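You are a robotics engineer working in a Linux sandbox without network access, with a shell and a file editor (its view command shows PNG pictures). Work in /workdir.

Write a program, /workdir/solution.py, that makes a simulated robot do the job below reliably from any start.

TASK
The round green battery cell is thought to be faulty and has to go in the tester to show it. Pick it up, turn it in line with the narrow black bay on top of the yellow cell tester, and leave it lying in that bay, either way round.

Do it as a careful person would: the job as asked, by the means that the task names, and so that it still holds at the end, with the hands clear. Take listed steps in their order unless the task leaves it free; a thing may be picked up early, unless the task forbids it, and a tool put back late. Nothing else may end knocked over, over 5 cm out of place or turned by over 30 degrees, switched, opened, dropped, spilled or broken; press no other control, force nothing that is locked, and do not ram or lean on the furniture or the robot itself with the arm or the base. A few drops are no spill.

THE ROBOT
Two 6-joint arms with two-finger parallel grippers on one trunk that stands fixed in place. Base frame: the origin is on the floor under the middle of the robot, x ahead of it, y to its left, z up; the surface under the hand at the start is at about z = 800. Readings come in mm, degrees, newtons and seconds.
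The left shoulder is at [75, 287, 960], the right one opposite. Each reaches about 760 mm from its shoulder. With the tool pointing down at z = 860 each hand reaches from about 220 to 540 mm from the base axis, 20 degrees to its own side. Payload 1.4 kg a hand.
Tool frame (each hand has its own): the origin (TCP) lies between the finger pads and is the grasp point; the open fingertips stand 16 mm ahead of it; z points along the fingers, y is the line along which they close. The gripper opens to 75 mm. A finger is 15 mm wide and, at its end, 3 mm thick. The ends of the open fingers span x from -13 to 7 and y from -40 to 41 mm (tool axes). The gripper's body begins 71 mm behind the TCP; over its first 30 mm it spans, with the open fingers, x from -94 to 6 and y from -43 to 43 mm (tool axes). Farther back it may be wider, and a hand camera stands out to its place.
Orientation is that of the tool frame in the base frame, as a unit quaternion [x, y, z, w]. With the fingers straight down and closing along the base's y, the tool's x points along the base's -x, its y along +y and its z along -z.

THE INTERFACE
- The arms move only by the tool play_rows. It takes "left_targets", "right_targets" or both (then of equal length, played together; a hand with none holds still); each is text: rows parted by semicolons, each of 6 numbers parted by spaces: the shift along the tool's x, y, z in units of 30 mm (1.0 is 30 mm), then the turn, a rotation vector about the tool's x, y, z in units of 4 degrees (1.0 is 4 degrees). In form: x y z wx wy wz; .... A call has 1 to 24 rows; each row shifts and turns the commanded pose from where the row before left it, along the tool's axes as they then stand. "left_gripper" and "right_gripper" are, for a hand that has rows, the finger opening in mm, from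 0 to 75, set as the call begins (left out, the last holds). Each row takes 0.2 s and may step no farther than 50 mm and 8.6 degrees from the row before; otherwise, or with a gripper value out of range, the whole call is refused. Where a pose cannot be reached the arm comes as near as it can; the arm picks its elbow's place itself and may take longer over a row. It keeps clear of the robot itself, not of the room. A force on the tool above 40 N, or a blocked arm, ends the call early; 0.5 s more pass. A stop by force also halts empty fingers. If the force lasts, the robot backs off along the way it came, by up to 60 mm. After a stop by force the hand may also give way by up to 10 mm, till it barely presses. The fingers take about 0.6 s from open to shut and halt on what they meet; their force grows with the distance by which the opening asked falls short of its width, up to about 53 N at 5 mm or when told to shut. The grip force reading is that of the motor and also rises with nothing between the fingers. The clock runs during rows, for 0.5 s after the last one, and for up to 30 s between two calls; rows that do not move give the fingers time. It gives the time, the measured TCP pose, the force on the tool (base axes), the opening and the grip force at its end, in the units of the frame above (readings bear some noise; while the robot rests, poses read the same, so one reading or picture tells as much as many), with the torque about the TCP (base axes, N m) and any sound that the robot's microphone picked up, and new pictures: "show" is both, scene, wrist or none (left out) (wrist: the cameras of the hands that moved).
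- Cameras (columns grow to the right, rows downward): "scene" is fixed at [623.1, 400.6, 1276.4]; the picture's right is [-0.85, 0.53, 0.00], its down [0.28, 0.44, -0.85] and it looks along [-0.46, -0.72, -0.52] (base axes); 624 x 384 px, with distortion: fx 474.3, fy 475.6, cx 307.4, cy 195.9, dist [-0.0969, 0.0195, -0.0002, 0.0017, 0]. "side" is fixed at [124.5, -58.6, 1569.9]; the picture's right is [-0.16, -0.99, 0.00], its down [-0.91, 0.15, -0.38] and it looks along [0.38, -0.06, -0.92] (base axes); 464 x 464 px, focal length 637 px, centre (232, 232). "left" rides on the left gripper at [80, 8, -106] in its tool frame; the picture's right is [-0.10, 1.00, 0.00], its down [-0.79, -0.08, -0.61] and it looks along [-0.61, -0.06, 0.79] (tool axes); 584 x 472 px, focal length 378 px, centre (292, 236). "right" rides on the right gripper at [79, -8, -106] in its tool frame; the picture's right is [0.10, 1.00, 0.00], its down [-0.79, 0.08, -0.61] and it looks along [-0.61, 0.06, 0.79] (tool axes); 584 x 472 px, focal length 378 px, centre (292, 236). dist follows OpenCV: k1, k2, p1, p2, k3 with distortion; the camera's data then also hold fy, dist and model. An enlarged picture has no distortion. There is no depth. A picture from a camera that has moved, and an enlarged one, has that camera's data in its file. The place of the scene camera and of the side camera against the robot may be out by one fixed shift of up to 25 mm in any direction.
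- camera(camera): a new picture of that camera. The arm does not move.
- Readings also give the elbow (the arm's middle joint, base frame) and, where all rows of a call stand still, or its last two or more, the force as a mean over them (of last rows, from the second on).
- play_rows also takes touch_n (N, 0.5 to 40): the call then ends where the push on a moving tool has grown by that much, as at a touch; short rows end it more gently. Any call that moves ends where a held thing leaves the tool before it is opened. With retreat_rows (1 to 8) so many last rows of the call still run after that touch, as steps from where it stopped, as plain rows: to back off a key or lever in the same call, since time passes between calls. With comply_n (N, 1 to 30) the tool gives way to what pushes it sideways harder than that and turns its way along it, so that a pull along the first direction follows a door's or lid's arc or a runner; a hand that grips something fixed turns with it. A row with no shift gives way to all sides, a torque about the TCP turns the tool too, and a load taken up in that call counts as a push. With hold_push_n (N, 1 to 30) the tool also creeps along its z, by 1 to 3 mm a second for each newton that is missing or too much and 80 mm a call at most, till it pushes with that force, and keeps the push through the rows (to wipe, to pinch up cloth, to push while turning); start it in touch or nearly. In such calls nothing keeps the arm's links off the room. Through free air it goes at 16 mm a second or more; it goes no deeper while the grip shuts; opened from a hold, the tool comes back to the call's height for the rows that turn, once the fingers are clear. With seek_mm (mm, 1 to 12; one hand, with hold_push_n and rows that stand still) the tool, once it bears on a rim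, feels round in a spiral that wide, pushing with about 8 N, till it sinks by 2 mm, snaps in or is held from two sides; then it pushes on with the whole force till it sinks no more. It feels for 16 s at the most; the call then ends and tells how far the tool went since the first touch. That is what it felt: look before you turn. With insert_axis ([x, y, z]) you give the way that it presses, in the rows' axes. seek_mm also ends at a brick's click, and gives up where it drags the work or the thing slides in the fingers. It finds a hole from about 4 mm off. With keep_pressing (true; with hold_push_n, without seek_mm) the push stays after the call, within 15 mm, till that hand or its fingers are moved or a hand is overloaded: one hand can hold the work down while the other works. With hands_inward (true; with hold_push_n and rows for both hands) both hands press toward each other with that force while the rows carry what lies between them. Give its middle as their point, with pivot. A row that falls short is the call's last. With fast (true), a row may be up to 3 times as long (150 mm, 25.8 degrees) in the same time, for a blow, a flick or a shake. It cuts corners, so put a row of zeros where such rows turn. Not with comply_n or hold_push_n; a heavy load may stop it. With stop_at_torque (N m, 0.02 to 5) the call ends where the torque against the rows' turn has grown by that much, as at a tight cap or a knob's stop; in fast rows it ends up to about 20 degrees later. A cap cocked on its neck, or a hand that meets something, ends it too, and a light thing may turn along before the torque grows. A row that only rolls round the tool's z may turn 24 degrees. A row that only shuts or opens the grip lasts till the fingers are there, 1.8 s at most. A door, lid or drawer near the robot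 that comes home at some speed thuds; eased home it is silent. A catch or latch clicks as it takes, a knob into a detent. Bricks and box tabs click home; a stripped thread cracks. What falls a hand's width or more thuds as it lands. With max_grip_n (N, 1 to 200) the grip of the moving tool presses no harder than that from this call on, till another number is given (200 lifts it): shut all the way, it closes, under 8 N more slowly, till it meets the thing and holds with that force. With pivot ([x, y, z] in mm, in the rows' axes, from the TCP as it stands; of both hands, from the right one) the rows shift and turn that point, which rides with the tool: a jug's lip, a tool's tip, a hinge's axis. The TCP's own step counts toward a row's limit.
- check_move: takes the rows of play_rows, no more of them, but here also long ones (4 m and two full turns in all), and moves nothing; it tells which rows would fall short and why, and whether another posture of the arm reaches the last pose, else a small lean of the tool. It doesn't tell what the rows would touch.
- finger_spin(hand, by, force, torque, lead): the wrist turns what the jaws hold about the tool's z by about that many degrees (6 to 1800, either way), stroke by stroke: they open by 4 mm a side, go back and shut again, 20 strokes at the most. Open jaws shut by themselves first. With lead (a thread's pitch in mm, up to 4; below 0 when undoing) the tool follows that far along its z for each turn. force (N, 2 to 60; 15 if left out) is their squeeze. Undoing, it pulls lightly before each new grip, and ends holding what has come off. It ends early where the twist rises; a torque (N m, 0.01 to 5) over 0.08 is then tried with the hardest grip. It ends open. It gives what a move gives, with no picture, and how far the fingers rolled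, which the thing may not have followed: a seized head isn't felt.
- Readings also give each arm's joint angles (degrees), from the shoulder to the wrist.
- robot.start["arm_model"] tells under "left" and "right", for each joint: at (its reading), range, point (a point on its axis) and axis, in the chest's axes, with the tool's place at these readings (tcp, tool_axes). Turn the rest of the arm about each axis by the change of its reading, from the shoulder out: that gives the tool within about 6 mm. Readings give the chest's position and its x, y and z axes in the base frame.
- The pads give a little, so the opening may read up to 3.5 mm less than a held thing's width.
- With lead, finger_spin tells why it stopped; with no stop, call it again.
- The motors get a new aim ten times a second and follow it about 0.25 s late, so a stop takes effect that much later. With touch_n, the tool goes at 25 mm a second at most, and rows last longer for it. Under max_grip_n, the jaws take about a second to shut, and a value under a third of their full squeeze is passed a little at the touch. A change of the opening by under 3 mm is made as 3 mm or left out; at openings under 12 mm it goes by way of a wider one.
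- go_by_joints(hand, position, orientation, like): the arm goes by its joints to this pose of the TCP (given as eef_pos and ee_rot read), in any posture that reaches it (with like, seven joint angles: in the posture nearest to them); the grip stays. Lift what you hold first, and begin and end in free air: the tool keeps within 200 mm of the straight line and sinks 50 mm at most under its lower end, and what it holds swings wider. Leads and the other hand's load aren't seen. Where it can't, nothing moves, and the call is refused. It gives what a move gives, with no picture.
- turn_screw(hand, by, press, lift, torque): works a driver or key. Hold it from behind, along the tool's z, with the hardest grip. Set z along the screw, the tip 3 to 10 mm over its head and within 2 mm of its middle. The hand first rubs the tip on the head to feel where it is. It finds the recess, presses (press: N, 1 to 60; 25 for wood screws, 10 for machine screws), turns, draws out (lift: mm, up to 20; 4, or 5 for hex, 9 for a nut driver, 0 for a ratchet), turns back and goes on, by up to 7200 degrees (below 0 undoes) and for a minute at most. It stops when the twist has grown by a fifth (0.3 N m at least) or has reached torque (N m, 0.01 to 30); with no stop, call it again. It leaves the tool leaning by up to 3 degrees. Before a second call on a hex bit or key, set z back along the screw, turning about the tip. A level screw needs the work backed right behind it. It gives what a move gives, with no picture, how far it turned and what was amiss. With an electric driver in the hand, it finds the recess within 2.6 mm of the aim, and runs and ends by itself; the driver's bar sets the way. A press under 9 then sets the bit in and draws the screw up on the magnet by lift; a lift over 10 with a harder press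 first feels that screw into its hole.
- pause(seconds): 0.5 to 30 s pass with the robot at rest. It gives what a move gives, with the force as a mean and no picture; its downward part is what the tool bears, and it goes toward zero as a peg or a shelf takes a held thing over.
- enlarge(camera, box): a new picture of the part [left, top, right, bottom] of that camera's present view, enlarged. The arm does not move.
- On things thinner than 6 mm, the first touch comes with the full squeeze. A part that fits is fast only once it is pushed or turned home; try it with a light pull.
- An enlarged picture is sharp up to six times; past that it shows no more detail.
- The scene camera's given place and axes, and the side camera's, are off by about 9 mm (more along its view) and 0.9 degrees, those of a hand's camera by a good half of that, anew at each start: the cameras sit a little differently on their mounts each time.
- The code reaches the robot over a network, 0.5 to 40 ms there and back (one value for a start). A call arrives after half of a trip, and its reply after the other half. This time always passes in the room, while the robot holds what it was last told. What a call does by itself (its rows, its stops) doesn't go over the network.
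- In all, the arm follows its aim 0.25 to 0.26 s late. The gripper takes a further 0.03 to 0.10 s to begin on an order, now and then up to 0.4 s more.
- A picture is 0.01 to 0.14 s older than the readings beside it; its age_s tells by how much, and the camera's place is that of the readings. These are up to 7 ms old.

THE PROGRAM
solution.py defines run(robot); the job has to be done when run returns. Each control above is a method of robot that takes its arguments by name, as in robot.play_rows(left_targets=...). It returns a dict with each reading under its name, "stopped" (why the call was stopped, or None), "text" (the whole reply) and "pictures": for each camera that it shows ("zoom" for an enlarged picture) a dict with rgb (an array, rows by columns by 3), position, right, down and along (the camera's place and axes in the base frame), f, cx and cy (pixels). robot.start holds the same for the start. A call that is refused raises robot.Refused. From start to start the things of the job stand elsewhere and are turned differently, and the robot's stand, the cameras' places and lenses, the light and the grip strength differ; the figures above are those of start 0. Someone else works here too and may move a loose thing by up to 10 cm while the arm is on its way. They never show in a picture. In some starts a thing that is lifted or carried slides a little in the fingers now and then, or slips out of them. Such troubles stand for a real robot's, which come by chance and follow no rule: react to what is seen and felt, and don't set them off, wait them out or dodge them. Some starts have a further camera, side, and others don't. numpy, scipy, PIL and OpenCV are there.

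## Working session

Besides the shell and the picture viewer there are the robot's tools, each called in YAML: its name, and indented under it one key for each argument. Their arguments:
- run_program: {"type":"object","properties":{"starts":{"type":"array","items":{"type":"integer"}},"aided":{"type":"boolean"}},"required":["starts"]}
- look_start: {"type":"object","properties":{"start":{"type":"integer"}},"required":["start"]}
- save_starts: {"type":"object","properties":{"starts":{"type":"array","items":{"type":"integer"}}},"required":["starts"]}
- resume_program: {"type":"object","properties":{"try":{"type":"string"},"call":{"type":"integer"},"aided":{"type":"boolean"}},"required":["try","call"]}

Start 0 reads:
time_s: 0.0
left_eef_pos: [262.1, 78.8, 992.1]
left_ee_rot: [0.0, 1.0, 0.005, 0.002]
left_contact_force: [-0.7, 0.2, 0.1]
left_moment: [-0.03, 0.02, -0.02]
left_opening: 75.0
left_finger_force: 0.1
left_joint angles: [42.2, 13.1, 0.0, 87.2, 79.9, 90.6, 42.3]
left_elbow: [119.2, 246.1, 1217.0]
right_eef_pos: [312.1, -240.8, 990.3]
right_ee_rot: [0.001, 1.0, 0.004, 0.003]
right_contact_force: [0.4, -0.1, 0.4]
right_moment: [0.03, -0.02, -0.01]
right_opening: 75.0
right_finger_force: 0.0
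right_joint angles: [11.0, 6.2, 0.0, 95.6, 77.8, 89.5, 11.2]
right_elbow: [107.9, -291.0, 1222.1]
chest position: [0.1, -0.1, 960.0]
chest axes: [[1.0, -0.0002, 0.0], [0.0002, 1.0, 0.0], [0.0, 0.0, 1.0]]
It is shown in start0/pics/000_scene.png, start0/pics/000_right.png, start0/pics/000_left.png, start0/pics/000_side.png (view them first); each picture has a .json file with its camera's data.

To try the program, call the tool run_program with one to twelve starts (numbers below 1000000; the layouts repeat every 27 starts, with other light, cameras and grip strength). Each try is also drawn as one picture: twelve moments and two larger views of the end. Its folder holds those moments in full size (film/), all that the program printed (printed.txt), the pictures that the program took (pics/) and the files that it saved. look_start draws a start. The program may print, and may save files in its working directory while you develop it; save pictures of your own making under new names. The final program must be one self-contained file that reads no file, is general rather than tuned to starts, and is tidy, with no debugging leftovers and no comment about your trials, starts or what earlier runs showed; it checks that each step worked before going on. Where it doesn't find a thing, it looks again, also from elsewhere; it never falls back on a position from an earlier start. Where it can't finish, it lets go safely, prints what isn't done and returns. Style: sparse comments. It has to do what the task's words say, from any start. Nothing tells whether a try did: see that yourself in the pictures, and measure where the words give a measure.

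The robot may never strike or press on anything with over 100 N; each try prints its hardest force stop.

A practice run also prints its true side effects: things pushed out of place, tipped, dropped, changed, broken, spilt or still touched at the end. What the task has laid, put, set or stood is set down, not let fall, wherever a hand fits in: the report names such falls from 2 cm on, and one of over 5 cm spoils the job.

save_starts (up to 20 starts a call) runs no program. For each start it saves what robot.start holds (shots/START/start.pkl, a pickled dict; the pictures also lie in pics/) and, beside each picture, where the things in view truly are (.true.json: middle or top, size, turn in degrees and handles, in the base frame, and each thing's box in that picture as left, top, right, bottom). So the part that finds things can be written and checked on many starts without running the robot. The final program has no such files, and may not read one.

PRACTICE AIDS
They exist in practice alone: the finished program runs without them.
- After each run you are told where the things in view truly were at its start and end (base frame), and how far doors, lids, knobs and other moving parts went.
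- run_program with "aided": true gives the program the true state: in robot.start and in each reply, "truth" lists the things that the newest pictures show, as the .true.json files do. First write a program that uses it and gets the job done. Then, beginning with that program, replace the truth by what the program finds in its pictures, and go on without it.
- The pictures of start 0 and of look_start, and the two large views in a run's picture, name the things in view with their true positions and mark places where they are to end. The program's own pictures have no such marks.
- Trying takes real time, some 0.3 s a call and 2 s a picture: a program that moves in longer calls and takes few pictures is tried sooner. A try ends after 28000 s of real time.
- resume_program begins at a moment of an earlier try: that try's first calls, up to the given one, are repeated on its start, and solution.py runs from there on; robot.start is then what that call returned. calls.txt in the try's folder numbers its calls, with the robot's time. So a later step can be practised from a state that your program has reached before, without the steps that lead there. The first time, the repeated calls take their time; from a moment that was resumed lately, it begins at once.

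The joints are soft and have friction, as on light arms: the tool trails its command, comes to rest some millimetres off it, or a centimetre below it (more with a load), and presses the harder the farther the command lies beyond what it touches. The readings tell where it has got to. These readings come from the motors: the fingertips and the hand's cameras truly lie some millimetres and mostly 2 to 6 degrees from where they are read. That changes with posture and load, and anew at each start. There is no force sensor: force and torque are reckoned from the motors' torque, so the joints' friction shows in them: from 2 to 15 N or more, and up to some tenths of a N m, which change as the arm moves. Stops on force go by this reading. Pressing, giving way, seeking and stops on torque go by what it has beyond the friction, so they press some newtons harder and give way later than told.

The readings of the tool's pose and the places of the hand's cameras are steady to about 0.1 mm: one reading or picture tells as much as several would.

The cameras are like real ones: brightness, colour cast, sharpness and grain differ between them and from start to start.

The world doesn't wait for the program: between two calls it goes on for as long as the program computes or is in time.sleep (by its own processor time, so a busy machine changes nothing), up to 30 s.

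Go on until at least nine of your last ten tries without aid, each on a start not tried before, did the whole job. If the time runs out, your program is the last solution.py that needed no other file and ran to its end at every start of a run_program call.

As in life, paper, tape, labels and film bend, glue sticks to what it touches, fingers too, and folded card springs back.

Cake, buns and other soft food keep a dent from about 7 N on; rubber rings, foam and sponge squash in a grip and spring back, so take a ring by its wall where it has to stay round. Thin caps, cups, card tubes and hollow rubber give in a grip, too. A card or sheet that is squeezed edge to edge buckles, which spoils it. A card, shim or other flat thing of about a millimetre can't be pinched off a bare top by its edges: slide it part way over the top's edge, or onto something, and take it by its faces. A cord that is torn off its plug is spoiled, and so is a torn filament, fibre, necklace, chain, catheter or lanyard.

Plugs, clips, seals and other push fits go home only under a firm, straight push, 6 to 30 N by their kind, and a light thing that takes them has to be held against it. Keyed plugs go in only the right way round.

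```bash
cd /workdir; ls -laR . | head -60; cat start0/pics/*.json; nproc; free -g; python3 -c "import cv2, scipy, numpy, sys; print(cv2.__version__, scipy.__version__, numpy.__version__, sys.version)"
```

```text
.:
total 16
drwxr-xr-x  4 agent agent 4096 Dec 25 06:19 .
drwxr-xr-x 22 root  root  4096 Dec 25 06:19 ..
drwxr-xr-x  2 agent agent 4096 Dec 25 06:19 pics
drwxr-xr-x  3 agent agent 4096 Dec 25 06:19 start0

./pics:
total 8
drwxr-xr-x 2 agent agent 4096 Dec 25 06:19 .
drwxr-xr-x 4 agent agent 4096 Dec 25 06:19 ..

./start0:
total 12
drwxr-xr-x 3 agent agent 4096 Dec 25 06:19 .
drwxr-xr-x 4 agent agent 4096 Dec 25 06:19 ..
drwxr-xr-x 2 agent agent 4096 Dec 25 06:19 pics

./start0/pics:
total 1444
drwxr-xr-x 2 agent agent   4096 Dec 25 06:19 .
drwxr-xr-x 3 agent agent   4096 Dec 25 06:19 ..
-rw-r--r-- 1 agent agent    194 Jan  1  1970 000_left.json
-rw-r--r-- 1 agent agent 350076 Jan  1  1970 000_left.png
-rw-r--r-- 1 agent agent    197 Jan  1  1970 000_right.json
-rw-r--r-- 1 agent agent 418139 Jan  1  1970 000_right.png
-rw-r--r-- 1 agent agent    274 Jan  1  1970 000_scene.json
-rw-r--r-- 1 agent agent 347111 Jan  1  1970 000_scene.png
-rw-r--r-- 1 agent agent    195 Jan  1  1970 000_side.json
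-rw-r--r-- 1 agent agent 328907 Jan  1  1970 000_side.png
{"position": [182.0, 85.6, 1098.9], "right": [0.0982, 0.9951, 0.011], "down": [0.7848, -0.0842, 0.614], "along": [0.6119, -0.0517, -0.7892], "f": 378.5, "cx": 292.0, "cy": 236.0, "age_s": 0.029}{"position": [232.6, -250.3, 1096.9], "right": [-0.0943, 0.9955, 0.0092], "down": [0.7846, 0.0686, 0.6162], "along": [0.6128, 0.0653, -0.7875], "f": 378.5, "cx": 292.0, "cy": 236.0, "age_s": 0.033}{"position": [623.1, 400.6, 1276.4], "right": [-0.8456, 0.5338, 0.0], "down": [0.2778, 0.4401, -0.8539], "along": [-0.4558, -0.722, -0.5205], "f": 474.3, "cx": 307.4, "cy": 195.9, "fy": 475.6, "dist": [-0.0969, 0.0195, -0.0002, 0.0017, 0], "model": "radial", "age_s": 0.025}{"position": [124.5, -58.6, 1569.9], "right": [-0.1614, -0.9869, 0.0], "down": [-0.911, 0.149, -0.3845], "along": [0.3795, -0.0621, -0.9231], "f": 637.4, "cx": 232.0, "cy": 232.0, "age_s": 0.022}2
               total        used        free      shared  buff/cache   available
Mem:               3           0           3           0           0           3
Swap:              0           0           0
4.12.0 1.16.1 2.3.5 3.13.15 (main, Aug  5 2026, 12:25:43) [GCC 15.3.0]
```

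View /workdir/start0/pics/000_scene.png

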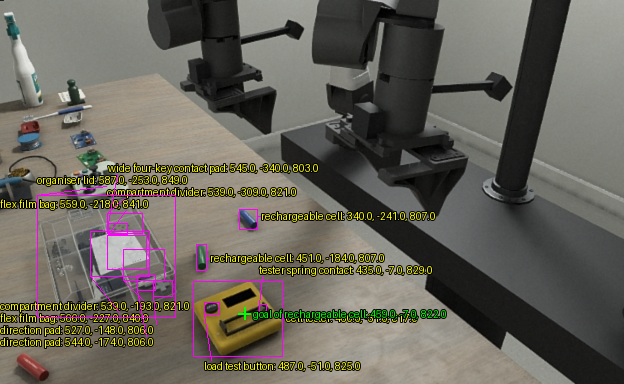

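View /workdir/start0/pics/000_right.png

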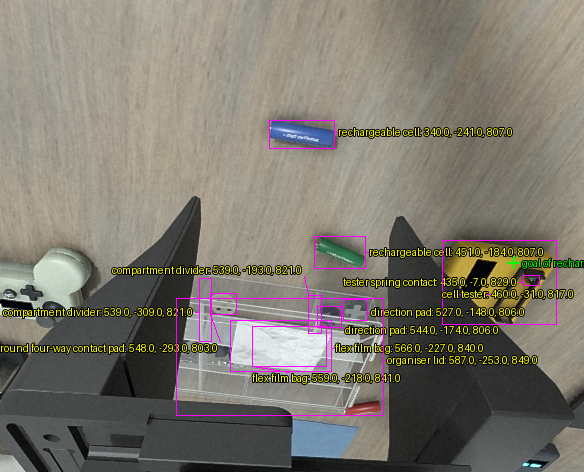

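View /workdir/start0/pics/000_left.png

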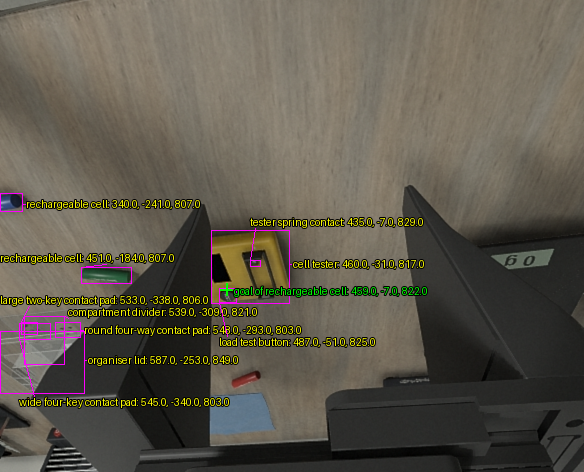

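View /workdir/start0/pics/000_side.png

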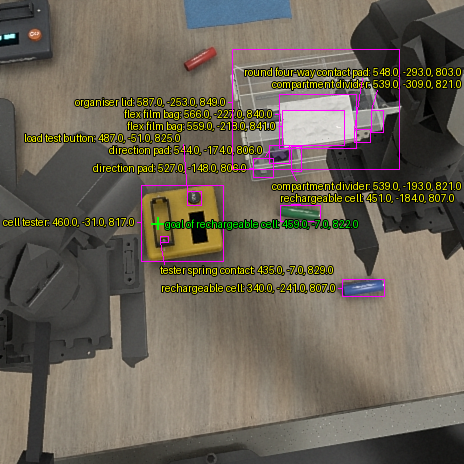

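save_starts:
  starts: [0,1,2,3,4,5,6,7,8,9,10,11,12,13,14,15,16,17,18,19]

```text
shots/0: start.pkl, pics/000_scene.true.json, pics/000_right.true.json, pics/000_left.true.json, pics/000_side.true.json
shots/1: start.pkl, pics/000_scene.true.json, pics/000_right.true.json, pics/000_left.true.json, pics/000_side.true.json
shots/2: start.pkl, pics/000_scene.true.json, pics/000_right.true.json, pics/000_left.true.json, pics/000_side.true.json
shots/3: start.pkl, pics/000_scene.true.json, pics/000_right.true.json, pics/000_left.true.json, pics/000_side.true.json
shots/4: start.pkl, pics/000_scene.true.json, pics/000_right.true.json, pics/000_left.true.json, pics/000_side.true.json
shots/5: start.pkl, pics/000_scene.true.json, pics/000_right.true.json, pics/000_left.true.json, pics/000_side.true.json
shots/6: start.pkl, pics/000_scene.true.json, pics/000_right.true.json, pics/000_left.true.json, pics/000_side.true.json
shots/7: start.pkl, pics/000_scene.true.json, pics/000_right.true.json, pics/000_left.true.json, pics/000_side.true.json
shots/8: start.pkl, pics/000_scene.true.json, pics/000_right.true.json, pics/000_left.true.json, pics/000_side.true.json
shots/9: start.pkl, pics/000_scene.true.json, pics/000_right.true.json, pics/000_left.true.json, pics/000_side.true.json
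shots/10: start.pkl, pics/000_scene.true.json, pics/000_right.true.json, pics/000_left.true.json, pics/000_side.true.json
shots/11: start.pkl, pics/000_scene.true.json, pics/000_right.true.json, pics/000_left.true.json, pics/000_side.true.json
shots/12: start.pkl, pics/000_scene.true.json, pics/000_right.true.json, pics/000_left.true.json, pics/000_side.true.json
shots/13: start.pkl, pics/000_scene.true.json, pics/000_right.true.json, pics/000_left.true.json, pics/000_side.true.json
shots/14: start.pkl, pics/000_scene.true.json, pics/000_right.true.json, pics/000_left.true.json, pics/000_side.true.json
shots/15: start.pkl, pics/000_scene.true.json, pics/000_right.true.json, pics/000_left.true.json, pics/000_side.true.json
shots/16: start.pkl, pics/000_scene.true.json, pics/000_right.true.json, pics/000_left.true.json, pics/000_side.true.json
shots/17: start.pkl, pics/000_scene.true.json, pics/000_right.true.json, pics/000_left.true.json, pics/000_side.true.json
shots/18: start.pkl, pics/000_scene.true.json, pics/000_right.true.json, pics/000_left.true.json, pics/000_side.true.json
shots/19: start.pkl, pics/000_scene.true.json, pics/000_right.true.json, pics/000_left.true.json, pics/000_side.true.json
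```

```bash
cd /workdir; ls -R shots/0; cat shots/0/pics/000_side.true.json; python3 -c "
import pickle
s=pickle.load(open('shots/0/start.pkl','rb'))
for k,v in s.items():
    if k=='pictures':
        for c,p in v.items(): print(c,{a:(b.shape if a=='rgb' else b) for a,b in p.items()})
    else: print(k,repr(v))
"
```

```text
shots/0:
pics
start.pkl

shots/0/pics:
000_left.json
000_left.png
000_left.true.json
000_right.json
000_right.png
000_right.true.json
000_scene.json
000_scene.png
000_scene.true.json
000_side.json
000_side.png
000_side.true.json
{"time_s": 0.0, "things": [{"name": "rechargeable cell", "centre": [451.0, -184.0, 807.0], "size": [50.0, 14.0, 14.0], "yaw": -108.0, "tilt": 0, "foot_top_z": [800.0, 814.0], "box": [280, 205, 320, 221]}, {"name": "tester bay", "top": [459.0, -7.0, 822.0], "size": [53.0, 18.0], "yaw": 0.0}, {"name": "rechargeable cell", "centre": [340.0, -241.0, 807.0], "size": [50.0, 14.0, 14.0], "yaw": -90.0, "tilt": 0, "foot_top_z": [800.0, 814.0], "box": [342, 279, 384, 296]}, {"name": "tester spring contact", "centre": [435.0, -7.0, 829.0], "moves": "slides", "axis": [-1.0, 0.0, 0.0], "now": -0.0, "shut_open": [0.0, 4.0], "box": [160, 236, 168, 242]}, {"name": "cell tester", "centre": [460.0, -31.0, 817.0], "size": [90.0, 95.0, 34.0], "yaw": 0.0, "tilt": 0, "foot_top_z": [800.0, 834.0], "box": [141, 185, 223, 261]}, {"name": "compartment divider", "centre": [539.0, -193.0, 821.0], "size": [4.0, 56.0, 39.0], "yaw": -90.0, "tilt": 0, "foot_top_z": [802.0, 841.0], "box": [291, 146, 301, 171]}, {"name": "flex film bag", "centre": [559.0, -218.0, 841.0], "corners": [[586.0, -184.0, 841.0], [534.0, -181.0, 842.0], [538.0, -258.0, 837.0], [577.0, -248.0, 842.0]], "top_z": 842.0, "own_corners": [[534.0, -181.0, 842.0], [538.0, -258.0, 837.0],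 [577.0, -248.0, 842.0], [586.0, -184.0, 841.0]], "lies_open": 1.0, "box": [282, 110, 344, 145]}, {"name": "compartment divider", "centre": [539.0, -309.0, 821.0], "size": [4.0, 56.0, 39.0], "yaw": -90.0, "tilt": 0, "foot_top_z": [802.0, 841.0], "box": [371, 110, 383, 132]}, {"name": "flex film bag", "centre": [566.0, -227.0, 840.0], "corners": [[602.0, -183.0, 837.0], [531.0, -176.0, 841.0], [534.0, -273.0, 835.0], [598.0, -276.0, 841.0]], "top_z": 841.0, "own_corners": [[531.0, -176.0, 841.0], [534.0, -273.0, 835.0], [598.0, -276.0, 841.0], [602.0, -183.0, 837.0]], "lies_open": 1.0, "box": [279, 94, 356, 148]}, {"name": "direction pad", "centre": [527.0, -148.0, 806.0], "size": [27.0, 27.0, 8.0], "yaw": -90.0, "tilt": 0, "foot_top_z": [802.0, 809.0], "box": [253, 158, 273, 177]}, {"name": "large two-key contact pad", "centre": [533.0, -338.0, 806.0], "size": [15.0, 22.0, 2.0], "yaw": -90.0, "tilt": 14, "foot_top_z": [801.0, 810.0]}, {"name": "round four-way contact pad", "centre": [548.0, -293.0, 803.0], "size": [29.0, 30.0, 3.0], "yaw": -90.0, "tilt": 0, "foot_top_z": [802.0, 805.0], "box": [354, 129, 370, 142]}, {"name": "direction pad", "centre": [544.0, -174.0, 806.0], "size": [27.0, 27.0, 8.0], "yaw": -65.0, "tilt": 0, "foot_top_z": [802.0, 809.0], "box": [269, 145, 289, 163]}, {"name": "load test button", "centre": [487.0, -51.0, 825.0], "handles": [[487.0, -51.0, 827.0]], "moves": "slides", "axis": [0.0, 0.0, -1.0], "now": -0.0, "shut_open": [0.0, 3.0], "box": [187, 191, 201, 205]}, {"name": "organiser lid", "centre": [587.0, -253.0, 849.0], "handles": [[535.0, -374.0, 846.0]], "moves": "turns", "axis": [-1.0, 0.0, 0.0], "pivot": [587.0, -126.0, 842.0], "now": -0.0, "shut_open": [0.0, 185.0], "box": [232, 49, 399, 169]}, {"name": "wide four-key contact pad", "centre":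 [545.0, -340.0, 803.0], "size": [30.0, 38.0, 2.0], "yaw": -90.0, "tilt": 0, "foot_top_z": [802.0, 804.0]}]}stopped None
text 'time_s: 0.0\nleft_eef_pos: [262.1, 78.8, 992.1]\nleft_ee_rot: [0.0, 1.0, 0.005, 0.002]\nleft_contact_force: [-0.7, 0.2, 0.1]\nleft_moment: [-0.03, 0.02, -0.02]\nleft_opening: 75.0\nleft_finger_force: 0.1\nleft_joint angles: [42.2, 13.1, 0.0, 87.2, 79.9, 90.6, 42.3]\nleft_elbow: [119.2, 246.1, 1217.0]\nright_eef_pos: [312.1, -240.8, 990.3]\nright_ee_rot: [0.001, 1.0, 0.004, 0.003]\nright_contact_force: [0.4, -0.1, 0.4]\nright_moment: [0.03, -0.02, -0.01]\nright_opening: 75.0\nright_finger_force: 0.0\nright_joint angles: [11.0, 6.2, 0.0, 95.6, 77.8, 89.5, 11.2]\nright_elbow: [107.9, -291.0, 1222.1]\nchest position: [0.1, -0.1, 960.0]\nchest axes: [[1.0, -0.0002, 0.0], [0.0002, 1.0, 0.0], [0.0, 0.0, 1.0]]'
time_s 0.0
left_eef_pos [262.1, 78.8, 992.1]
left_ee_rot [0.0, 1.0, 0.005, 0.002]
left_contact_force [-0.7, 0.2, 0.1]
left_moment [-0.03, 0.02, -0.02]
left_opening 75.0
left_finger_force 0.1
left_joint angles [42.2, 13.1, 0.0, 87.2, 79.9, 90.6, 42.3]
left_elbow [119.2, 246.1, 1217.0]
right_eef_pos [312.1, -240.8, 990.3]
right_ee_rot [0.001, 1.0, 0.004, 0.003]
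right_contact_force [0.4, -0.1, 0.4]
right_moment [0.03, -0.02, -0.01]
right_opening 75.0
right_finger_force 0.0
right_joint angles [11.0, 6.2, 0.0, 95.6, 77.8, 89.5, 11.2]
right_elbow [107.9, -291.0, 1222.1]
chest position [0.1, -0.1, 960.0]
chest axes [[1.0, -0.0002, 0.0], [0.0002, 1.0, 0.0], [0.0, 0.0, 1.0]]
scene {'position': array([ 623.1,  400.6, 1276.4]), 'right': array([-0.8456,  0.5338,  0.    ]), 'down': array([ 0.2778,  0.4401, -0.8539]), 'along': array([-0.4558, -0.722 , -0.5205]), 'f': 474.3, 'cx': 307.4, 'cy': 195.9, 'fy': 475.6, 'dist': array([-0.0969,  0.0195, -0.0002,  0.0017,  0.    ]), 'model': 'radial', 'age_s': 0.025, 'rgb': (384, 624, 3)}
right {'position': array([ 232.6, -250.3, 1096.9]), 'right': array([-0.0943,  0.9955,  0.0092]), 'down': array([0.7846, 0.0686, 0.6162]), 'along': array([ 0.6128,  0.0653, -0.7875]), 'f': 378.5, 'cx': 292.0, 'cy': 236.0, 'age_s': 0.033, 'rgb': (472, 584, 3)}
left {'position': array([ 182. ,   85.6, 1098.9]), 'right': array([0.0982, 0.9951, 0.011 ]), 'down': array([ 0.7848, -0.0842,  0.614 ]), 'along': array([ 0.6119, -0.0517, -0.7892]), 'f': 378.5, 'cx': 292.0, 'cy': 236.0, 'age_s': 0.029, 'rgb': (472, 584, 3)}
side {'position': array([ 124.5,  -58.6, 1569.9]), 'right': array([-0.1614, -0.9869,  0.    ]), 'down': array([-0.911 ,  0.149 , -0.3845]), 'along': array([ 0.3795, -0.0621, -0.9231]), 'f': 637.4, 'cx': 232.0, 'cy': 232.0, 'age_s': 0.022, 'rgb': (464, 464, 3)}
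arm_model {'left': {'at': [42.25, 13.09, 0.0, 87.2, 79.94, 90.56, 42.27], 'range': [[-148.0, 173.0], [-88.0, 118.0], [0.0, 0.0], [2.0, 175.0], [-88.0, 88.0], [2.0, 178.0], [-118.0, 118.0]], 'point': [[60.0, 300.0, -40.9], [74.8, 286.5, 0.0], [74.8, 286.5, 0.0], [119.1, 246.3, 257.1], [305.4, 77.1, 272.4], [334.5, 50.7, 198.3], [305.4, 77.6, 163.1]], 'axis': [[0.0, 0.0, -1.0], [0.6723, 0.7403, 0.0], [0.0, 0.0, 0.0], [0.6723, 0.7403, 0.0], [0.6723, 0.7403, 0.0], [0.7403, -0.6723, -0.0039], [-0.0036, -0.0098, 0.9999]], 'slides': [False, False, False, False, False, False, False], 'tcp': [261.8, 78.9, 32.0], 'tool_axes': [[-1.0, -0.0004, -0.0036], [-0.0005, 1.0, 0.0098], [0.0036, 0.0098, -0.9999]]}, 'right': {'at': [11.05, 6.2, 0.0, 95.62, 77.82, 89.55, 11.16], 'range': [[-148.0, 173.0], [-88.0, 118.0], [0.0, 0.0], [2.0, 175.0], [-88.0, 88.0], [2.0, 178.0], [-118.0, 118.0]], 'point': [[60.0, -300.0, -40.9], [79.6, -296.1, 0.0], [79.6, -296.1, 0.0], [107.6, -290.7, 262.5], [355.0, -242.4, 271.0], [394.3, -234.7, 197.2], [355.7, -242.0, 161.7]], 'axis': [[0.0, 0.0, 1.0], [-0.1917, 0.9815, 0.0], [0.0, 0.0, 0.0], [-0.1917, 0.9815, 0.0], [-0.1917, 0.9815, 0.0], [-0.9814, -0.1917, -0.0062], [0.0046, 0.0089, -1.0]], 'slides': [False, False, False, False, False, False, False], 'tcp': [312.3, -240.7, 30.5], 'tool_axes': [[-1.0, 0.0018, -0.0045], [0.0018, 1.0, 0.0089], [0.0046, 0.0089, -1.0]]}}
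```

save_starts:
  starts: [20,21,22,23,24,25,26,27,28,29,30,31,32,33,34,35,36,37,38,39]

```text
shots/20: start.pkl, pics/000_scene.true.json, pics/000_right.true.json, pics/000_left.true.json, pics/000_side.true.json
shots/21: start.pkl, pics/000_scene.true.json, pics/000_right.true.json, pics/000_left.true.json, pics/000_side.true.json
shots/22: start.pkl, pics/000_scene.true.json, pics/000_right.true.json, pics/000_left.true.json, pics/000_side.true.json
shots/23: start.pkl, pics/000_scene.true.json, pics/000_right.true.json, pics/000_left.true.json, pics/000_side.true.json
shots/24: start.pkl, pics/000_scene.true.json, pics/000_right.true.json, pics/000_left.true.json, pics/000_side.true.json
shots/25: start.pkl, pics/000_scene.true.json, pics/000_right.true.json, pics/000_left.true.json, pics/000_side.true.json
shots/26: start.pkl, pics/000_scene.true.json, pics/000_right.true.json, pics/000_left.true.json, pics/000_side.true.json
shots/27: start.pkl, pics/000_scene.true.json, pics/000_right.true.json, pics/000_left.true.json, pics/000_side.true.json
shots/28: start.pkl, pics/000_scene.true.json, pics/000_right.true.json, pics/000_left.true.json, pics/000_side.true.json
shots/29: start.pkl, pics/000_scene.true.json, pics/000_right.true.json, pics/000_left.true.json, pics/000_side.true.json
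shots/30: start.pkl, pics/000_scene.true.json, pics/000_right.true.json, pics/000_left.true.json, pics/000_side.true.json
shots/31: start.pkl, pics/000_scene.true.json, pics/000_right.true.json, pics/000_left.true.json, pics/000_side.true.json
shots/32: start.pkl, pics/000_scene.true.json, pics/000_right.true.json, pics/000_left.true.json, pics/000_side.true.json
shots/33: start.pkl, pics/000_scene.true.json, pics/000_right.true.json, pics/000_left.true.json, pics/000_side.true.json
shots/34: start.pkl, pics/000_scene.true.json, pics/000_right.true.json, pics/000_left.true.json, pics/000_side.true.json
shots/35: start.pkl, pics/000_scene.true.json, pics/000_right.true.json, pics/000_left.true.json, pics/000_side.true.json
shots/36: start.pkl, pics/000_scene.true.json, pics/000_right.true.json, pics/000_left.true.json, pics/000_side.true.json
shots/37: start.pkl, pics/000_scene.true.json, pics/000_right.true.json, pics/000_left.true.json, pics/000_side.true.json
shots/38: start.pkl, pics/000_scene.true.json, pics/000_right.true.json, pics/000_left.true.json, pics/000_side.true.json
shots/39: start.pkl, pics/000_scene.true.json, pics/000_right.true.json, pics/000_left.true.json, pics/000_side.true.json
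```

```bash
cd /workdir; mkdir -p dev; cat > dev/summ.py <<'E'
import pickle,json,glob,sys,os
import numpy as np
for s in sorted(int(x) for x in os.listdir('shots')):
    st=pickle.load(open(f'shots/{s}/start.pkl','rb'))
    th={}
    for f in glob.glob(f'shots/{s}/pics/*.true.json'):
        for t in json.load(open(f))['things']:
            th[(t['name'],str(t.get('centre',t.get('top'))))]=t
    o=f"{s} L{st['left_eef_pos']} R{st['right_eef_pos']} cams {list(st['pictures'])} scene@{st['pictures']['scene']['position']}\n"
    for (n,c),t in sorted(th.items()):
        if any(k in n for k in('cell','bay','tester','button')): o+=f"     {n} {c} {t.get('size')} yaw {t.get('yaw')} {t.get('axis','')}\n"
    o+='     others: '+', '.join(sorted(set(n for n,c in th if not any(k in n for k in('cell','bay','tester','button')))))
    print(o)
E
python3 dev/summ.py | head -250
```

```text
0 L[262.1, 78.8, 992.1] R[312.1, -240.8, 990.3] cams ['scene', 'right', 'left', 'side'] scene@[ 623.1  400.6 1276.4]
     cell tester [460.0, -31.0, 817.0] [90.0, 95.0, 34.0] yaw 0.0 
     load test button [487.0, -51.0, 825.0] None yaw None [0.0, 0.0, -1.0]
     rechargeable cell [340.0, -241.0, 807.0] [50.0, 14.0, 14.0] yaw -90.0 
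     rechargeable cell [451.0, -184.0, 807.0] [50.0, 14.0, 14.0] yaw -108.0 
     tester bay [459.0, -7.0, 822.0] [53.0, 18.0] yaw 0.0 
     tester spring contact [435.0, -7.0, 829.0] None yaw None [-1.0, 0.0, 0.0]
     others: compartment divider, direction pad, flex film bag, large two-key contact pad, organiser lid, round four-way contact pad, wide four-key contact pad
1 L[303.6, 137.6, 1018.6] R[290.3, -164.5, 1019.9] cams ['scene', 'right', 'left', 'side'] scene@[ 699.8  -43.9 1464. ]
     cell tester [441.0, 10.0, 817.0] [90.0, 95.0, 34.0] yaw 0.0 
     load test button [468.0, -10.0, 825.0] None yaw None [0.0, 0.0, -1.0]
     parts scale tare button [539.0, 155.0, 819.0] None yaw None [0.0, 0.0, -1.0]
     rechargeable cell [321.0, -200.0, 807.0] [50.0, 14.0, 14.0] yaw -90.0 
     rechargeable cell [383.0, -97.0, 807.0] [50.0, 14.0, 14.0] yaw -110.0 
     tester bay [441.0, 34.0, 822.0] [53.0, 18.0] yaw 0.0 
     tester spring contact [416.0, 34.0, 829.0] None yaw None [-1.0, 0.0, 0.0]
     others: battery cover, compartment divider, direction pad, flex film bag, organiser lid, parts scale
2 L[260.6, 86.5, 1020.2] R[279.2, -182.4, 1024.3] cams ['scene', 'right', 'left', 'side'] scene@[ 766.6 -185.5 1403.4]
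     cell tester [460.0, -26.0, 817.0] [90.0, 95.0, 34.0] yaw 0.0 
     load test button [487.0, -46.0, 825.0] None yaw None [0.0, 0.0, -1.0]
     parts scale tare button [489.0, 205.0, 819.0] None yaw None [0.0, 0.0, -1.0]
     rechargeable cell [317.0, -117.0, 807.0] [50.0, 14.0, 14.0] yaw -8.0 
     rechargeable cell [340.0, -236.0, 807.0] [50.0, 14.0, 14.0] yaw -90.0 
     tester bay [459.0, -2.0, 822.0] [53.0, 18.0] yaw 0.0 
     tester spring contact [435.0, -2.0, 829.0] None yaw None [-1.0, 0.0, 0.0]
     others: compartment divider, direction pad, flex film bag, glossy ribbed trigger, organiser lid, pointed trigger, round four-way contact pad
3 L[307.2, 247.7, 990.4] R[269.7, -30.4, 991.3] cams ['scene', 'right', 'left', 'side'] scene@[ 582.9   96.8 1495.4]
     cell tester [357.0, 60.0, 817.0] [90.0, 95.0, 34.0] yaw 0.0 
     load test button [384.0, 40.0, 825.0] None yaw None [0.0, 0.0, -1.0]
     parts scale tare button [489.0, 205.0, 819.0] None yaw None [0.0, 0.0, -1.0]
     rechargeable cell [232.0, 71.0, 807.0] [50.0, 14.0, 14.0] yaw -122.0 
     rechargeable cell [237.0, -150.0, 807.0] [50.0, 14.0, 14.0] yaw -90.0 
     tester bay [357.0, 84.0, 822.0] [53.0, 18.0] yaw 0.0 
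     tester spring contact [332.0, 84.0, 829.0] None yaw None [-1.0, 0.0, 0.0]
     others: battery cover, compartment divider, direction pad, flex film bag, organiser lid, parts dish, parts scale
4 L[260.5, 84.4, 990.5] R[289.8, -165.5, 990.6] cams ['scene', 'right', 'left', 'side'] scene@[ 765.8 -247.6 1424.7]
     cell tester [510.0, -59.0, 817.0] [90.0, 95.0, 34.0] yaw 0.0 
     load test button [537.0, -79.0, 825.0] None yaw None [0.0, 0.0, -1.0]
     parts scale tare button [539.0, 205.0, 819.0] None yaw None [0.0, 0.0, -1.0]
     rechargeable cell [390.0, -269.0, 807.0] [50.0, 14.0, 14.0] yaw -90.0 
     rechargeable cell [401.0, -71.0, 807.0] [50.0, 14.0, 14.0] yaw 123.0 
     tester bay [509.0, -35.0, 822.0] [53.0, 18.0] yaw 0.0 
     tester spring contact [485.0, -35.0, 829.0] None yaw None [-1.0, 0.0, 0.0]
     others: battery cover, compartment divider, direction pad, flex film bag, large two-key contact pad, organiser lid
5 L[267.6, 56.6, 991.0] R[292.3, -159.4, 990.8] cams ['scene', 'right', 'left', 'side'] scene@[ 627.4  408.3 1284.9]
     cell tester [460.0, -64.0, 817.0] [90.0, 95.0, 34.0] yaw 0.0 
     load test button [487.0, -84.0, 825.0] None yaw None [0.0, 0.0, -1.0]
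     rechargeable cell [340.0, -274.0, 807.0] [50.0, 14.0, 14.0] yaw -90.0 
     rechargeable cell [365.0, -100.0, 807.0] [50.0, 14.0, 14.0] yaw -177.0 
     tester bay [459.0, -40.0, 822.0] [53.0, 18.0] yaw 0.0 
     tester spring contact [435.0, -40.0, 829.0] None yaw None [-1.0, 0.0, 0.0]
     others: battery cover, compartment divider, direction pad, flex film bag, large two-key contact pad, organiser lid, round four-way contact pad
6 L[270.7, 39.5, 991.1] R[268.9, -196.9, 1034.6] cams ['scene', 'right', 'left', 'side'] scene@[ 673.8  671.2 1533.9]
     cell tester [460.0, -36.0, 817.0] [90.0, 95.0, 34.0] yaw 0.0 
     load test button [487.0, -56.0, 825.0] None yaw None [0.0, 0.0, -1.0]
     parts scale tare button [489.0, 205.0, 819.0] None yaw None [0.0, 0.0, -1.0]
     rechargeable cell [332.0, -172.0, 807.0] [50.0, 14.0, 14.0] yaw -40.0 
     rechargeable cell [340.0, -246.0, 807.0] [50.0, 14.0, 14.0] yaw -90.0 
     tester bay [459.0, -12.0, 822.0] [53.0, 18.0] yaw 0.0 
     tester spring contact [435.0, -12.0, 829.0] None yaw None [-1.0, 0.0, 0.0]
     others: compartment divider, direction pad, flex film bag, large two-key contact pad, organiser lid, round four-way contact pad
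7 L[261.7, 76.4, 991.1] R[321.3, -228.6, 990.4] cams ['scene', 'right', 'left', 'side'] scene@[ 755.8  139.8 1775.8]
     cell tester [338.0, 10.0, 817.0] [90.0, 95.0, 34.0] yaw 0.0 
     load test button [365.0, -10.0, 825.0] None yaw None [0.0, 0.0, -1.0]
     parts scale tare button [489.0, 155.0, 819.0] None yaw None [0.0, 0.0, -1.0]
     rechargeable cell [218.0, -200.0, 807.0] [50.0, 14.0, 14.0] yaw -90.0 
     rechargeable cell [265.0, -156.0, 807.0] [50.0, 14.0, 14.0] yaw -51.0 
     tester bay [338.0, 34.0, 822.0] [53.0, 18.0] yaw 0.0 
     tester spring contact [313.0, 34.0, 829.0] None yaw None [-1.0, 0.0, 0.0]
     others: battery cover, compartment divider, direction pad, flex film bag, organiser lid, round four-way contact pad
8 L[241.8, 124.6, 1033.0] R[266.8, -69.0, 993.6] cams ['scene', 'right', 'left', 'side'] scene@[ 694.5 -426.6 1296.6]
     cell tester [509.0, 60.0, 817.0] [90.0, 95.0, 34.0] yaw 0.0 
     load test button [536.0, 40.0, 825.0] None yaw None [0.0, 0.0, -1.0]
     parts scale tare button [489.0, 205.0, 819.0] None yaw None [0.0, 0.0, -1.0]
     rechargeable cell [371.0, -38.0, 807.0] [50.0, 14.0, 14.0] yaw 178.0 
     rechargeable cell [389.0, -150.0, 807.0] [50.0, 14.0, 14.0] yaw -90.0 
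     tester bay [509.0, 84.0, 822.0] [53.0, 18.0] yaw 0.0 
     tester spring contact [484.0, 84.0, 829.0] None yaw None [-1.0, 0.0, 0.0]
     others: compartment divider, direction pad, flex film bag, organiser lid, parts organiser, round four-way contact pad
9 L[312.8, 117.3, 991.3] R[311.8, -118.9, 990.4] cams ['scene', 'right', 'left', 'side'] scene@[ 797.5  352.6 1760.8]
     cell tester [444.0, 60.0, 817.0] [90.0, 95.0, 34.0] yaw 0.0 
     load test button [471.0, 40.0, 825.0] None yaw None [0.0, 0.0, -1.0]
     parts scale tare button [539.0, 205.0, 819.0] None yaw None [0.0, 0.0, -1.0]
     rechargeable cell [324.0, -150.0, 807.0] [50.0, 14.0, 14.0] yaw -90.0 
     rechargeable cell [373.0, -77.0, 807.0] [50.0, 14.0, 14.0] yaw 164.0 
     tester bay [444.0, 84.0, 822.0] [53.0, 18.0] yaw 0.0 
     tester spring contact [419.0, 84.0, 829.0] None yaw None [-1.0, 0.0, 0.0]
     others: battery cover, compartment divider, direction pad, flex film bag, organiser lid, parts scale
10 L[302.2, 140.5, 991.1] R[278.5, -438.2, 1018.1] cams ['scene', 'right', 'left', 'side'] scene@[  84.8 -962.7 2206.6]
     cell tester [638.0, 110.0, 817.0] [90.0, 95.0, 34.0] yaw 0.0 
     controller power button [600.0, -458.0, 826.0] None yaw None [0.0, 0.0, -1.0]
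     load test button [665.0, 90.0, 825.0] None yaw None [0.0, 0.0, -1.0]
     orange button [627.0, -506.0, 826.0] None yaw None [0.0, 0.0, -1.0]
     rechargeable cell [518.0, -100.0, 807.0] [50.0, 14.0, 14.0] yaw -90.0 
     rechargeable cell [607.0, 9.0, 807.0] [50.0, 14.0, 14.0] yaw 64.0 
     teal button [610.0, -506.0, 826.0] None yaw None [0.0, 0.0, -1.0]
     tester bay [638.0, 134.0, 822.0] [53.0, 18.0] yaw 0.0 
     tester spring contact [613.0, 134.0, 829.0] None yaw None [-1.0, 0.0, 0.0]
     others: circuit board, controller direction pad, direction pad, game controller, left thumb cap, parts scale, right thumb cap
11 L[314.4, 108.1, 991.2] R[261.5, -80.5, 990.0] cams ['scene', 'right', 'left', 'side'] scene@[ 766.4 -311.3 1732.6]
     cell tester [353.0, 60.0, 817.0] [90.0, 95.0, 34.0] yaw 0.0 
     load test button [380.0, 40.0, 825.0] None yaw None [0.0, 0.0, -1.0]
     parts scale tare button [489.0, 205.0, 819.0] None yaw None [0.0, 0.0, -1.0]
     rechargeable cell [233.0, -150.0, 807.0] [50.0, 14.0, 14.0] yaw -90.0 
     rechargeable cell [261.0, -73.0, 807.0] [50.0, 14.0, 14.0] yaw 145.0 
     tester bay [353.0, 84.0, 822.0] [53.0, 18.0] yaw 0.0 
     tester spring contact [328.0, 84.0, 829.0] None yaw None [-1.0, 0.0, 0.0]
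     others: battery cover, compartment divider, direction pad, flex film bag, organiser lid, parts scale
12 L[316.0, 236.7, 1020.0] R[264.5, -69.6, 990.3] cams ['scene', 'right', 'left', 'side'] scene@[ -92.1  279.6 1500.6]
     cell tester [381.0, 60.0, 817.0] [90.0, 95.0, 34.0] yaw 0.0 
     load test button [408.0, 40.0, 825.0] None yaw None [0.0, 0.0, -1.0]
     parts scale tare button [489.0, 205.0, 819.0] None yaw None [0.0, 0.0, -1.0]
     rechargeable cell [261.0, -150.0, 807.0] [50.0, 14.0, 14.0] yaw -90.0 
     rechargeable cell [281.0, 74.0, 807.0] [50.0, 14.0, 14.0] yaw 108.0 
     tester bay [381.0, 84.0, 822.0] [53.0, 18.0] yaw 0.0 
     tester spring contact [356.0, 84.0, 829.0] None yaw None [-1.0, 0.0, 0.0]
     others: battery cover, battery pack, compartment divider, direction pad, flex film bag, organiser lid, parts dish, parts scale
13 L[308.7, 124.5, 990.8] R[294.2, -157.3, 1030.0] cams ['scene', 'right', 'left', 'side'] scene@[ 800.6 -231.3 1325.7]
     cell tester [460.0, -8.0, 817.0] [90.0, 95.0, 34.0] yaw 0.0 
     load test button [487.0, -28.0, 825.0] None yaw None [0.0, 0.0, -1.0]
     parts scale tare button [489.0, 255.0, 819.0] None yaw None [0.0, 0.0, -1.0]
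     rechargeable cell [316.0, -76.0, 807.0] [50.0, 14.0, 14.0] yaw 72.0 
     rechargeable cell [340.0, -218.0, 807.0] [50.0, 14.0, 14.0] yaw -90.0 
     tester bay [460.0, 16.0, 822.0] [53.0, 18.0] yaw 0.0 
     tester spring contact [435.0, 16.0, 829.0] None yaw None [-1.0, 0.0, 0.0]
     others: compartment divider, direction pad, flex film bag, glossy ribbed trigger, organiser lid, round four-way contact pad
14 L[301.8, 140.1, 990.9] R[314.2, -109.2, 990.7] cams ['scene', 'right', 'left', 'side'] scene@[ 627.2  -55.5 1482.7]
     cell tester [360.0, 60.0, 817.0] [90.0, 95.0, 34.0] yaw 0.0 
     load test button [387.0, 40.0, 825.0] None yaw None [0.0, 0.0, -1.0]
     parts scale tare button [489.0, 205.0, 819.0] None yaw None [0.0, 0.0, -1.0]
     rechargeable cell [240.0, -150.0, 807.0] [50.0, 14.0, 14.0] yaw -90.0 
     rechargeable cell [365.0, -59.0, 807.0] [50.0, 14.0, 14.0] yaw 52.0 
     tester bay [360.0, 84.0, 822.0] [53.0, 18.0] yaw 0.0 
     tester spring contact [335.0, 84.0, 829.0] None yaw None [-1.0, 0.0, 0.0]
     others: battery cover, compartment divider, direction pad, flex film bag, organiser lid, parts scale
15 L[264.3, 71.7, 990.6] R[332.6, -211.4, 990.4] cams ['scene', 'right', 'left', 'side'] scene@[ 809.9 -239.5 1393.7]
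     cell tester [510.0, -100.0, 817.0] [90.0, 95.0, 34.0] yaw 0.0 
     load test button [537.0, -120.0, 825.0] None yaw None [0.0, 0.0, -1.0]
     parts scale tare button [539.0, 155.0, 819.0] None yaw None [0.0, 0.0, -1.0]
     rechargeable cell [390.0, -310.0, 807.0] [50.0, 14.0, 14.0] yaw -90.0 
     rechargeable cell [422.0, -86.0, 807.0] [50.0, 14.0, 14.0] yaw 147.0 
     tester bay [509.0, -76.0, 822.0] [53.0, 18.0] yaw 0.0 
     tester spring contact [485.0, -76.0, 829.0] None yaw None [-1.0, 0.0, 0.0]
     others: battery cover, compartment divider, direction pad, flex film bag, organiser lid, parts organiser, round four-way contact pad
16 L[270.2, 42.1, 990.9] R[308.0, -245.4, 990.2] cams ['scene', 'right', 'left', 'side'] scene@[ 668.4 -308.4 1428.9]
     cell tester [400.0, -40.0, 817.0] [90.0, 95.0, 34.0] yaw 0.0 
     load test button [427.0, -60.0, 825.0] None yaw None [0.0, 0.0, -1.0]
     parts scale tare button [489.0, 105.0, 819.0] None yaw None [0.0, 0.0, -1.0]
     rechargeable cell [280.0, -250.0, 807.0] [50.0, 14.0, 14.0] yaw -90.0 
     rechargeable cell [300.0, -123.0, 807.0] [50.0, 14.0, 14.0] yaw -174.0 
     tester bay [399.0, -16.0, 822.0] [53.0, 18.0] yaw 0.0 
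     tester spring contact [375.0, -16.0, 829.0] None yaw None [-1.0, 0.0, 0.0]
     others: battery cover, battery pack, compartment divider, direction pad, flex film bag, organiser lid, parts organiser
17 L[306.0, 135.7, 990.6] R[298.2, -144.7, 990.0] cams ['scene', 'right', 'left', 'side'] scene@[-164.4 -382.2 1350.9]
     cell tester [399.0, 60.0, 817.0] [90.0, 95.0, 34.0] yaw 0.0 
     load test button [426.0, 40.0, 825.0] None yaw None [0.0, 0.0, -1.0]
     parts scale tare button [489.0, 205.0, 819.0] None yaw None [0.0, 0.0, -1.0]
     rechargeable cell [279.0, -150.0, 807.0] [50.0, 14.0, 14.0] yaw -90.0 
     rechargeable cell [284.0, -80.0, 807.0] [50.0, 14.0, 14.0] yaw 47.0 
     tester bay [399.0, 84.0, 822.0] [53.0, 18.0] yaw 0.0 
     tester spring contact [374.0, 84.0, 829.0] None yaw None [-1.0, 0.0, 0.0]
     others: battery cover, compartment divider, direction pad, flex film bag, organiser lid, parts scale
18 L[314.6, 237.3, 990.4] R[269.5, -42.7, 990.6] cams ['scene', 'right', 'left', 'side'] scene@[ 817.5  559.5 1739.6]
     cell tester [511.0, 60.0, 817.0] [90.0, 95.0, 34.0] yaw 0.0 
     load test button [538.0, 40.0, 825.0] None yaw None [0.0, 0.0, -1.0]
     parts scale tare button [489.0, 205.0, 819.0] None yaw None [0.0, 0.0, -1.0]
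     rechargeable cell [321.0, 87.0, 807.0] [50.0, 14.0, 14.0] yaw 99.0 
     rechargeable cell [391.0, -150.0, 807.0] [50.0, 14.0, 14.0] yaw -90.0 
     tester bay [511.0, 84.0, 822.0] [53.0, 18.0] yaw 0.0 
     others: battery cover, battery pack, compartment divider, direction pad, flex film bag, organiser lid, parts dish, parts scale
19 L[263.0, 71.6, 991.1] R[309.3, -122.2, 990.7] cams ['scene', 'right', 'left', 'side'] scene@[ 650.6 -334.3 1397.4]
     cell tester [440.0, 10.0, 817.0] [90.0, 95.0, 34.0] yaw 0.0 
     load test button [467.0, -10.0, 825.0] None yaw None [0.0, 0.0, -1.0]
     parts scale tare button [539.0, 155.0, 819.0] None yaw None [0.0, 0.0, -1.0]
     rechargeable cell [320.0, -200.0, 807.0] [50.0, 14.0, 14.0] yaw -90.0 
     rechargeable cell [404.0, -91.0, 807.0] [50.0, 14.0, 14.0] yaw -160.0 
     tester bay [440.0, 34.0, 822.0] [53.0, 18.0] yaw 0.0 
     tester spring contact [415.0, 34.0, 829.0] None yaw None [-1.0, 0.0, 0.0]
     others: battery cover, battery pack, compartment divider, direction pad, flex film bag, organiser lid
20 L[260.7, 85.9, 989.9] R[291.1, -161.4, 990.3] cams ['scene', 'right', 'left', 'side'] scene@[ 787.5   30.  1479. ]
     cell tester [534.0, 10.0, 817.0] [90.0, 95.0, 34.0] yaw 0.0 
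     load test button [561.0, -10.0, 825.0] None yaw None [0.0, 0.0, -1.0]
     parts scale tare button [489.0, 155.0, 819.0] None yaw None [0.0, 0.0, -1.0]
     rechargeable cell [395.0, -117.0, 807.0] [50.0, 14.0, 14.0] yaw 35.0 
     rechargeable cell [414.0, -200.0, 807.0] [50.0, 14.0, 14.0] yaw -90.0 
     tester bay [534.0, 34.0, 822.0] [53.0, 18.0] yaw 0.0 
     tester spring contact [509.0, 34.0, 829.0] None yaw None [-1.0, 0.0, 0.0]
     others: battery cover, compartment divider, direction pad, flex film bag, organiser lid, round four-way contact pad
21 L[308.0, 247.2, 990.1] R[260.3, -81.6, 1011.0] cams ['scene', 'right', 'left', 'side'] scene@[ 816.3  297.4 1784.1]
     cell tester [418.0, 60.0, 817.0] [90.0, 95.0, 34.0] yaw 0.0 
     load test button [445.0, 40.0, 825.0] None yaw None [0.0, 0.0, -1.0]
     parts scale tare button [489.0, 205.0, 819.0] None yaw None [0.0, 0.0, -1.0]
     rechargeable cell [212.0, 39.0, 807.0] [50.0, 14.0, 14.0] yaw 81.0 
     rechargeable cell [298.0, -150.0, 807.0] [50.0, 14.0, 14.0] yaw -90.0 
     tester bay [418.0, 84.0, 822.0] [53.0, 18.0] yaw 0.0 
     tester spring contact [393.0, 84.0, 829.0] None yaw None [-1.0, 0.0, 0.0]
     others: battery cover, compartment divider, direction pad, flex film bag, organiser lid, parts dish, parts scale
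22 L[308.0, 248.0, 989.9] R[268.5, -43.2, 990.7] cams ['scene', 'right', 'left', 'side'] scene@[ 710.5  421.3 1340.5]
     cell tester [420.0, 110.0, 817.0] [90.0, 95.0, 34.0] yaw 0.0 
     load test button [447.0, 90.0, 825.0] None yaw None [0.0, 0.0, -1.0]
     parts scale tare button [489.0, 255.0, 819.0] None yaw None [0.0, 0.0, -1.0]
     rechargeable cell [300.0, -100.0, 807.0] [50.0, 14.0, 14.0] yaw -90.0 
     rechargeable cell [301.0, 0.0, 807.0] [50.0, 14.0, 14.0] yaw -164.0 
     tester bay [420.0, 134.0, 822.0] [53.0, 18.0] yaw 0.0 
     tester spring contact [395.0, 134.0, 829.0] None yaw None [-1.0, 0.0, 0.0]
     others: battery cover, compartment divider, direction pad, flex film bag, organiser lid, parts scale
23 L[267.6, 51.7, 991.5] R[294.3, -154.5, 989.8] cams ['scene', 'right', 'left', 'side'] scene@[ 368.4 -558.7 1433.7]
     cell tester [460.0, -52.0, 817.0] [90.0, 95.0, 34.0] yaw 0.0 
     load test button [487.0, -72.0, 825.0] None yaw None [0.0, 0.0, -1.0]
     parts scale tare button [489.0, 155.0, 819.0] None yaw None [0.0, 0.0, -1.0]
     rechargeable cell [222.0, -94.0, 807.0] [50.0, 14.0, 14.0] yaw -148.0 
     rechargeable cell [340.0, -262.0, 807.0] [50.0, 14.0, 14.0] yaw -90.0 
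     tester bay [459.0, -28.0, 822.0] [53.0, 18.0] yaw 0.0 
     tester spring contact [435.0, -28.0, 829.0] None yaw None [-1.0, 0.0, 0.0]
     others: battery cover, battery pack, compartment divider, direction pad, flex film bag, organiser lid, round four-way contact pad
24 L[315.5, 108.9, 991.4] R[312.1, -117.1, 990.3] cams ['scene', 'right', 'left', 'side'] scene@[ 613.6  238.7 1444.4]
     cell tester [384.0, 60.0, 817.0] [90.0, 95.0, 34.0] yaw 0.0 
     load test button [411.0, 40.0, 825.0] None yaw None [0.0, 0.0, -1.0]
     parts scale tare button [489.0, 205.0, 819.0] None yaw None [0.0, 0.0, -1.0]
     rechargeable cell [264.0, -150.0, 807.0] [50.0, 14.0, 14.0] yaw -90.0 
     rechargeable cell [357.0, -89.0, 807.0] [50.0, 14.0, 14.0] yaw 38.0 
     tester bay [384.0, 84.0, 822.0] [53.0, 18.0] yaw 0.0 
     tester spring contact [359.0, 84.0, 829.0] None yaw None [-1.0, 0.0, 0.0]
     others: battery cover, compartment divider, direction pad, flex film bag, organiser lid, parts scale
25 L[263.6, 73.7, 1025.6] R[321.3, -229.1, 990.7] cams ['scene', 'right', 'left', 'side'] scene@[ 793.6 -209.2 1374. ]
     cell tester [460.0, -77.0, 817.0] [90.0, 95.0, 34.0] yaw 0.0 
     load test button [487.0, -97.0, 825.0] None yaw None [0.0, 0.0, -1.0]
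     parts scale tare button [489.0, 155.0, 819.0] None yaw None [0.0, 0.0, -1.0]
     rechargeable cell [311.0, -52.0, 807.0] [50.0, 14.0, 14.0] yaw 117.0 
     rechargeable cell [340.0, -287.0, 807.0] [50.0, 14.0, 14.0] yaw -90.0 
     tester bay [459.0, -53.0, 822.0] [53.0, 18.0] yaw 0.0 
     tester spring contact [435.0, -53.0, 829.0] None yaw None [-1.0, 0.0, 0.0]
     others: battery cover, compartment divider, direction pad, flex film bag, organiser lid, pointed trigger, round four-way contact pad
26 L[334.7, 208.5, 990.6] R[267.5, -48.5, 990.2] cams ['scene', 'right', 'left', 'side'] scene@[ 731.3  194.8 1440.9]
     cell tester [460.0, 39.0, 817.0] [90.0, 95.0, 34.0] yaw 0.0 
     load test button [487.0, 19.0, 825.0] None yaw None [0.0, 0.0, -1.0]
     parts scale tare button [489.0, 155.0, 819.0] None yaw None [0.0, 0.0, -1.0]
     rechargeable cell [340.0, -171.0, 807.0] [50.0, 14.0, 14.0] yaw -90.0 
     rechargeable cell [386.0, 114.0, 807.0] [50.0, 14.0, 14.0] yaw 92.0 
     tester bay [460.0, 63.0, 822.0] [53.0, 18.0] yaw 0.0 
     tester spring contact [435.0, 63.0, 829.0] None yaw None [-1.0, 0.0, 0.0]
     others: battery cover, battery pack, compartment divider, direction pad, flex film bag, parts dish, parts scale
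27 L[270.1, 35.7, 992.3] R[301.4, -253.8, 1026.6] cams ['scene', 'right', 'left', 'side'] scene@[ 342.   433.4 1314.3]
     cell tester [460.0, -31.0, 817.0] [90.0, 95.0, 34.0] yaw 0.0 
     load test button [487.0, -51.0, 825.0] None yaw None [0.0, 0.0, -1.0]
     parts scale tare button [489.0, 205.0, 819.0] None yaw None [0.0, 0.0, -1.0]
     rechargeable cell [340.0, -241.0, 807.0] [50.0, 14.0, 14.0] yaw -90.0 
     rechargeable cell [451.0, -184.0, 807.0] [50.0, 14.0, 14.0] yaw -108.0 
     tester bay [459.0, -7.0, 822.0] [53.0, 18.0] yaw 0.0 
     tester spring contact [435.0, -7.0, 829.0] None yaw None [-1.0, 0.0, 0.0]
```

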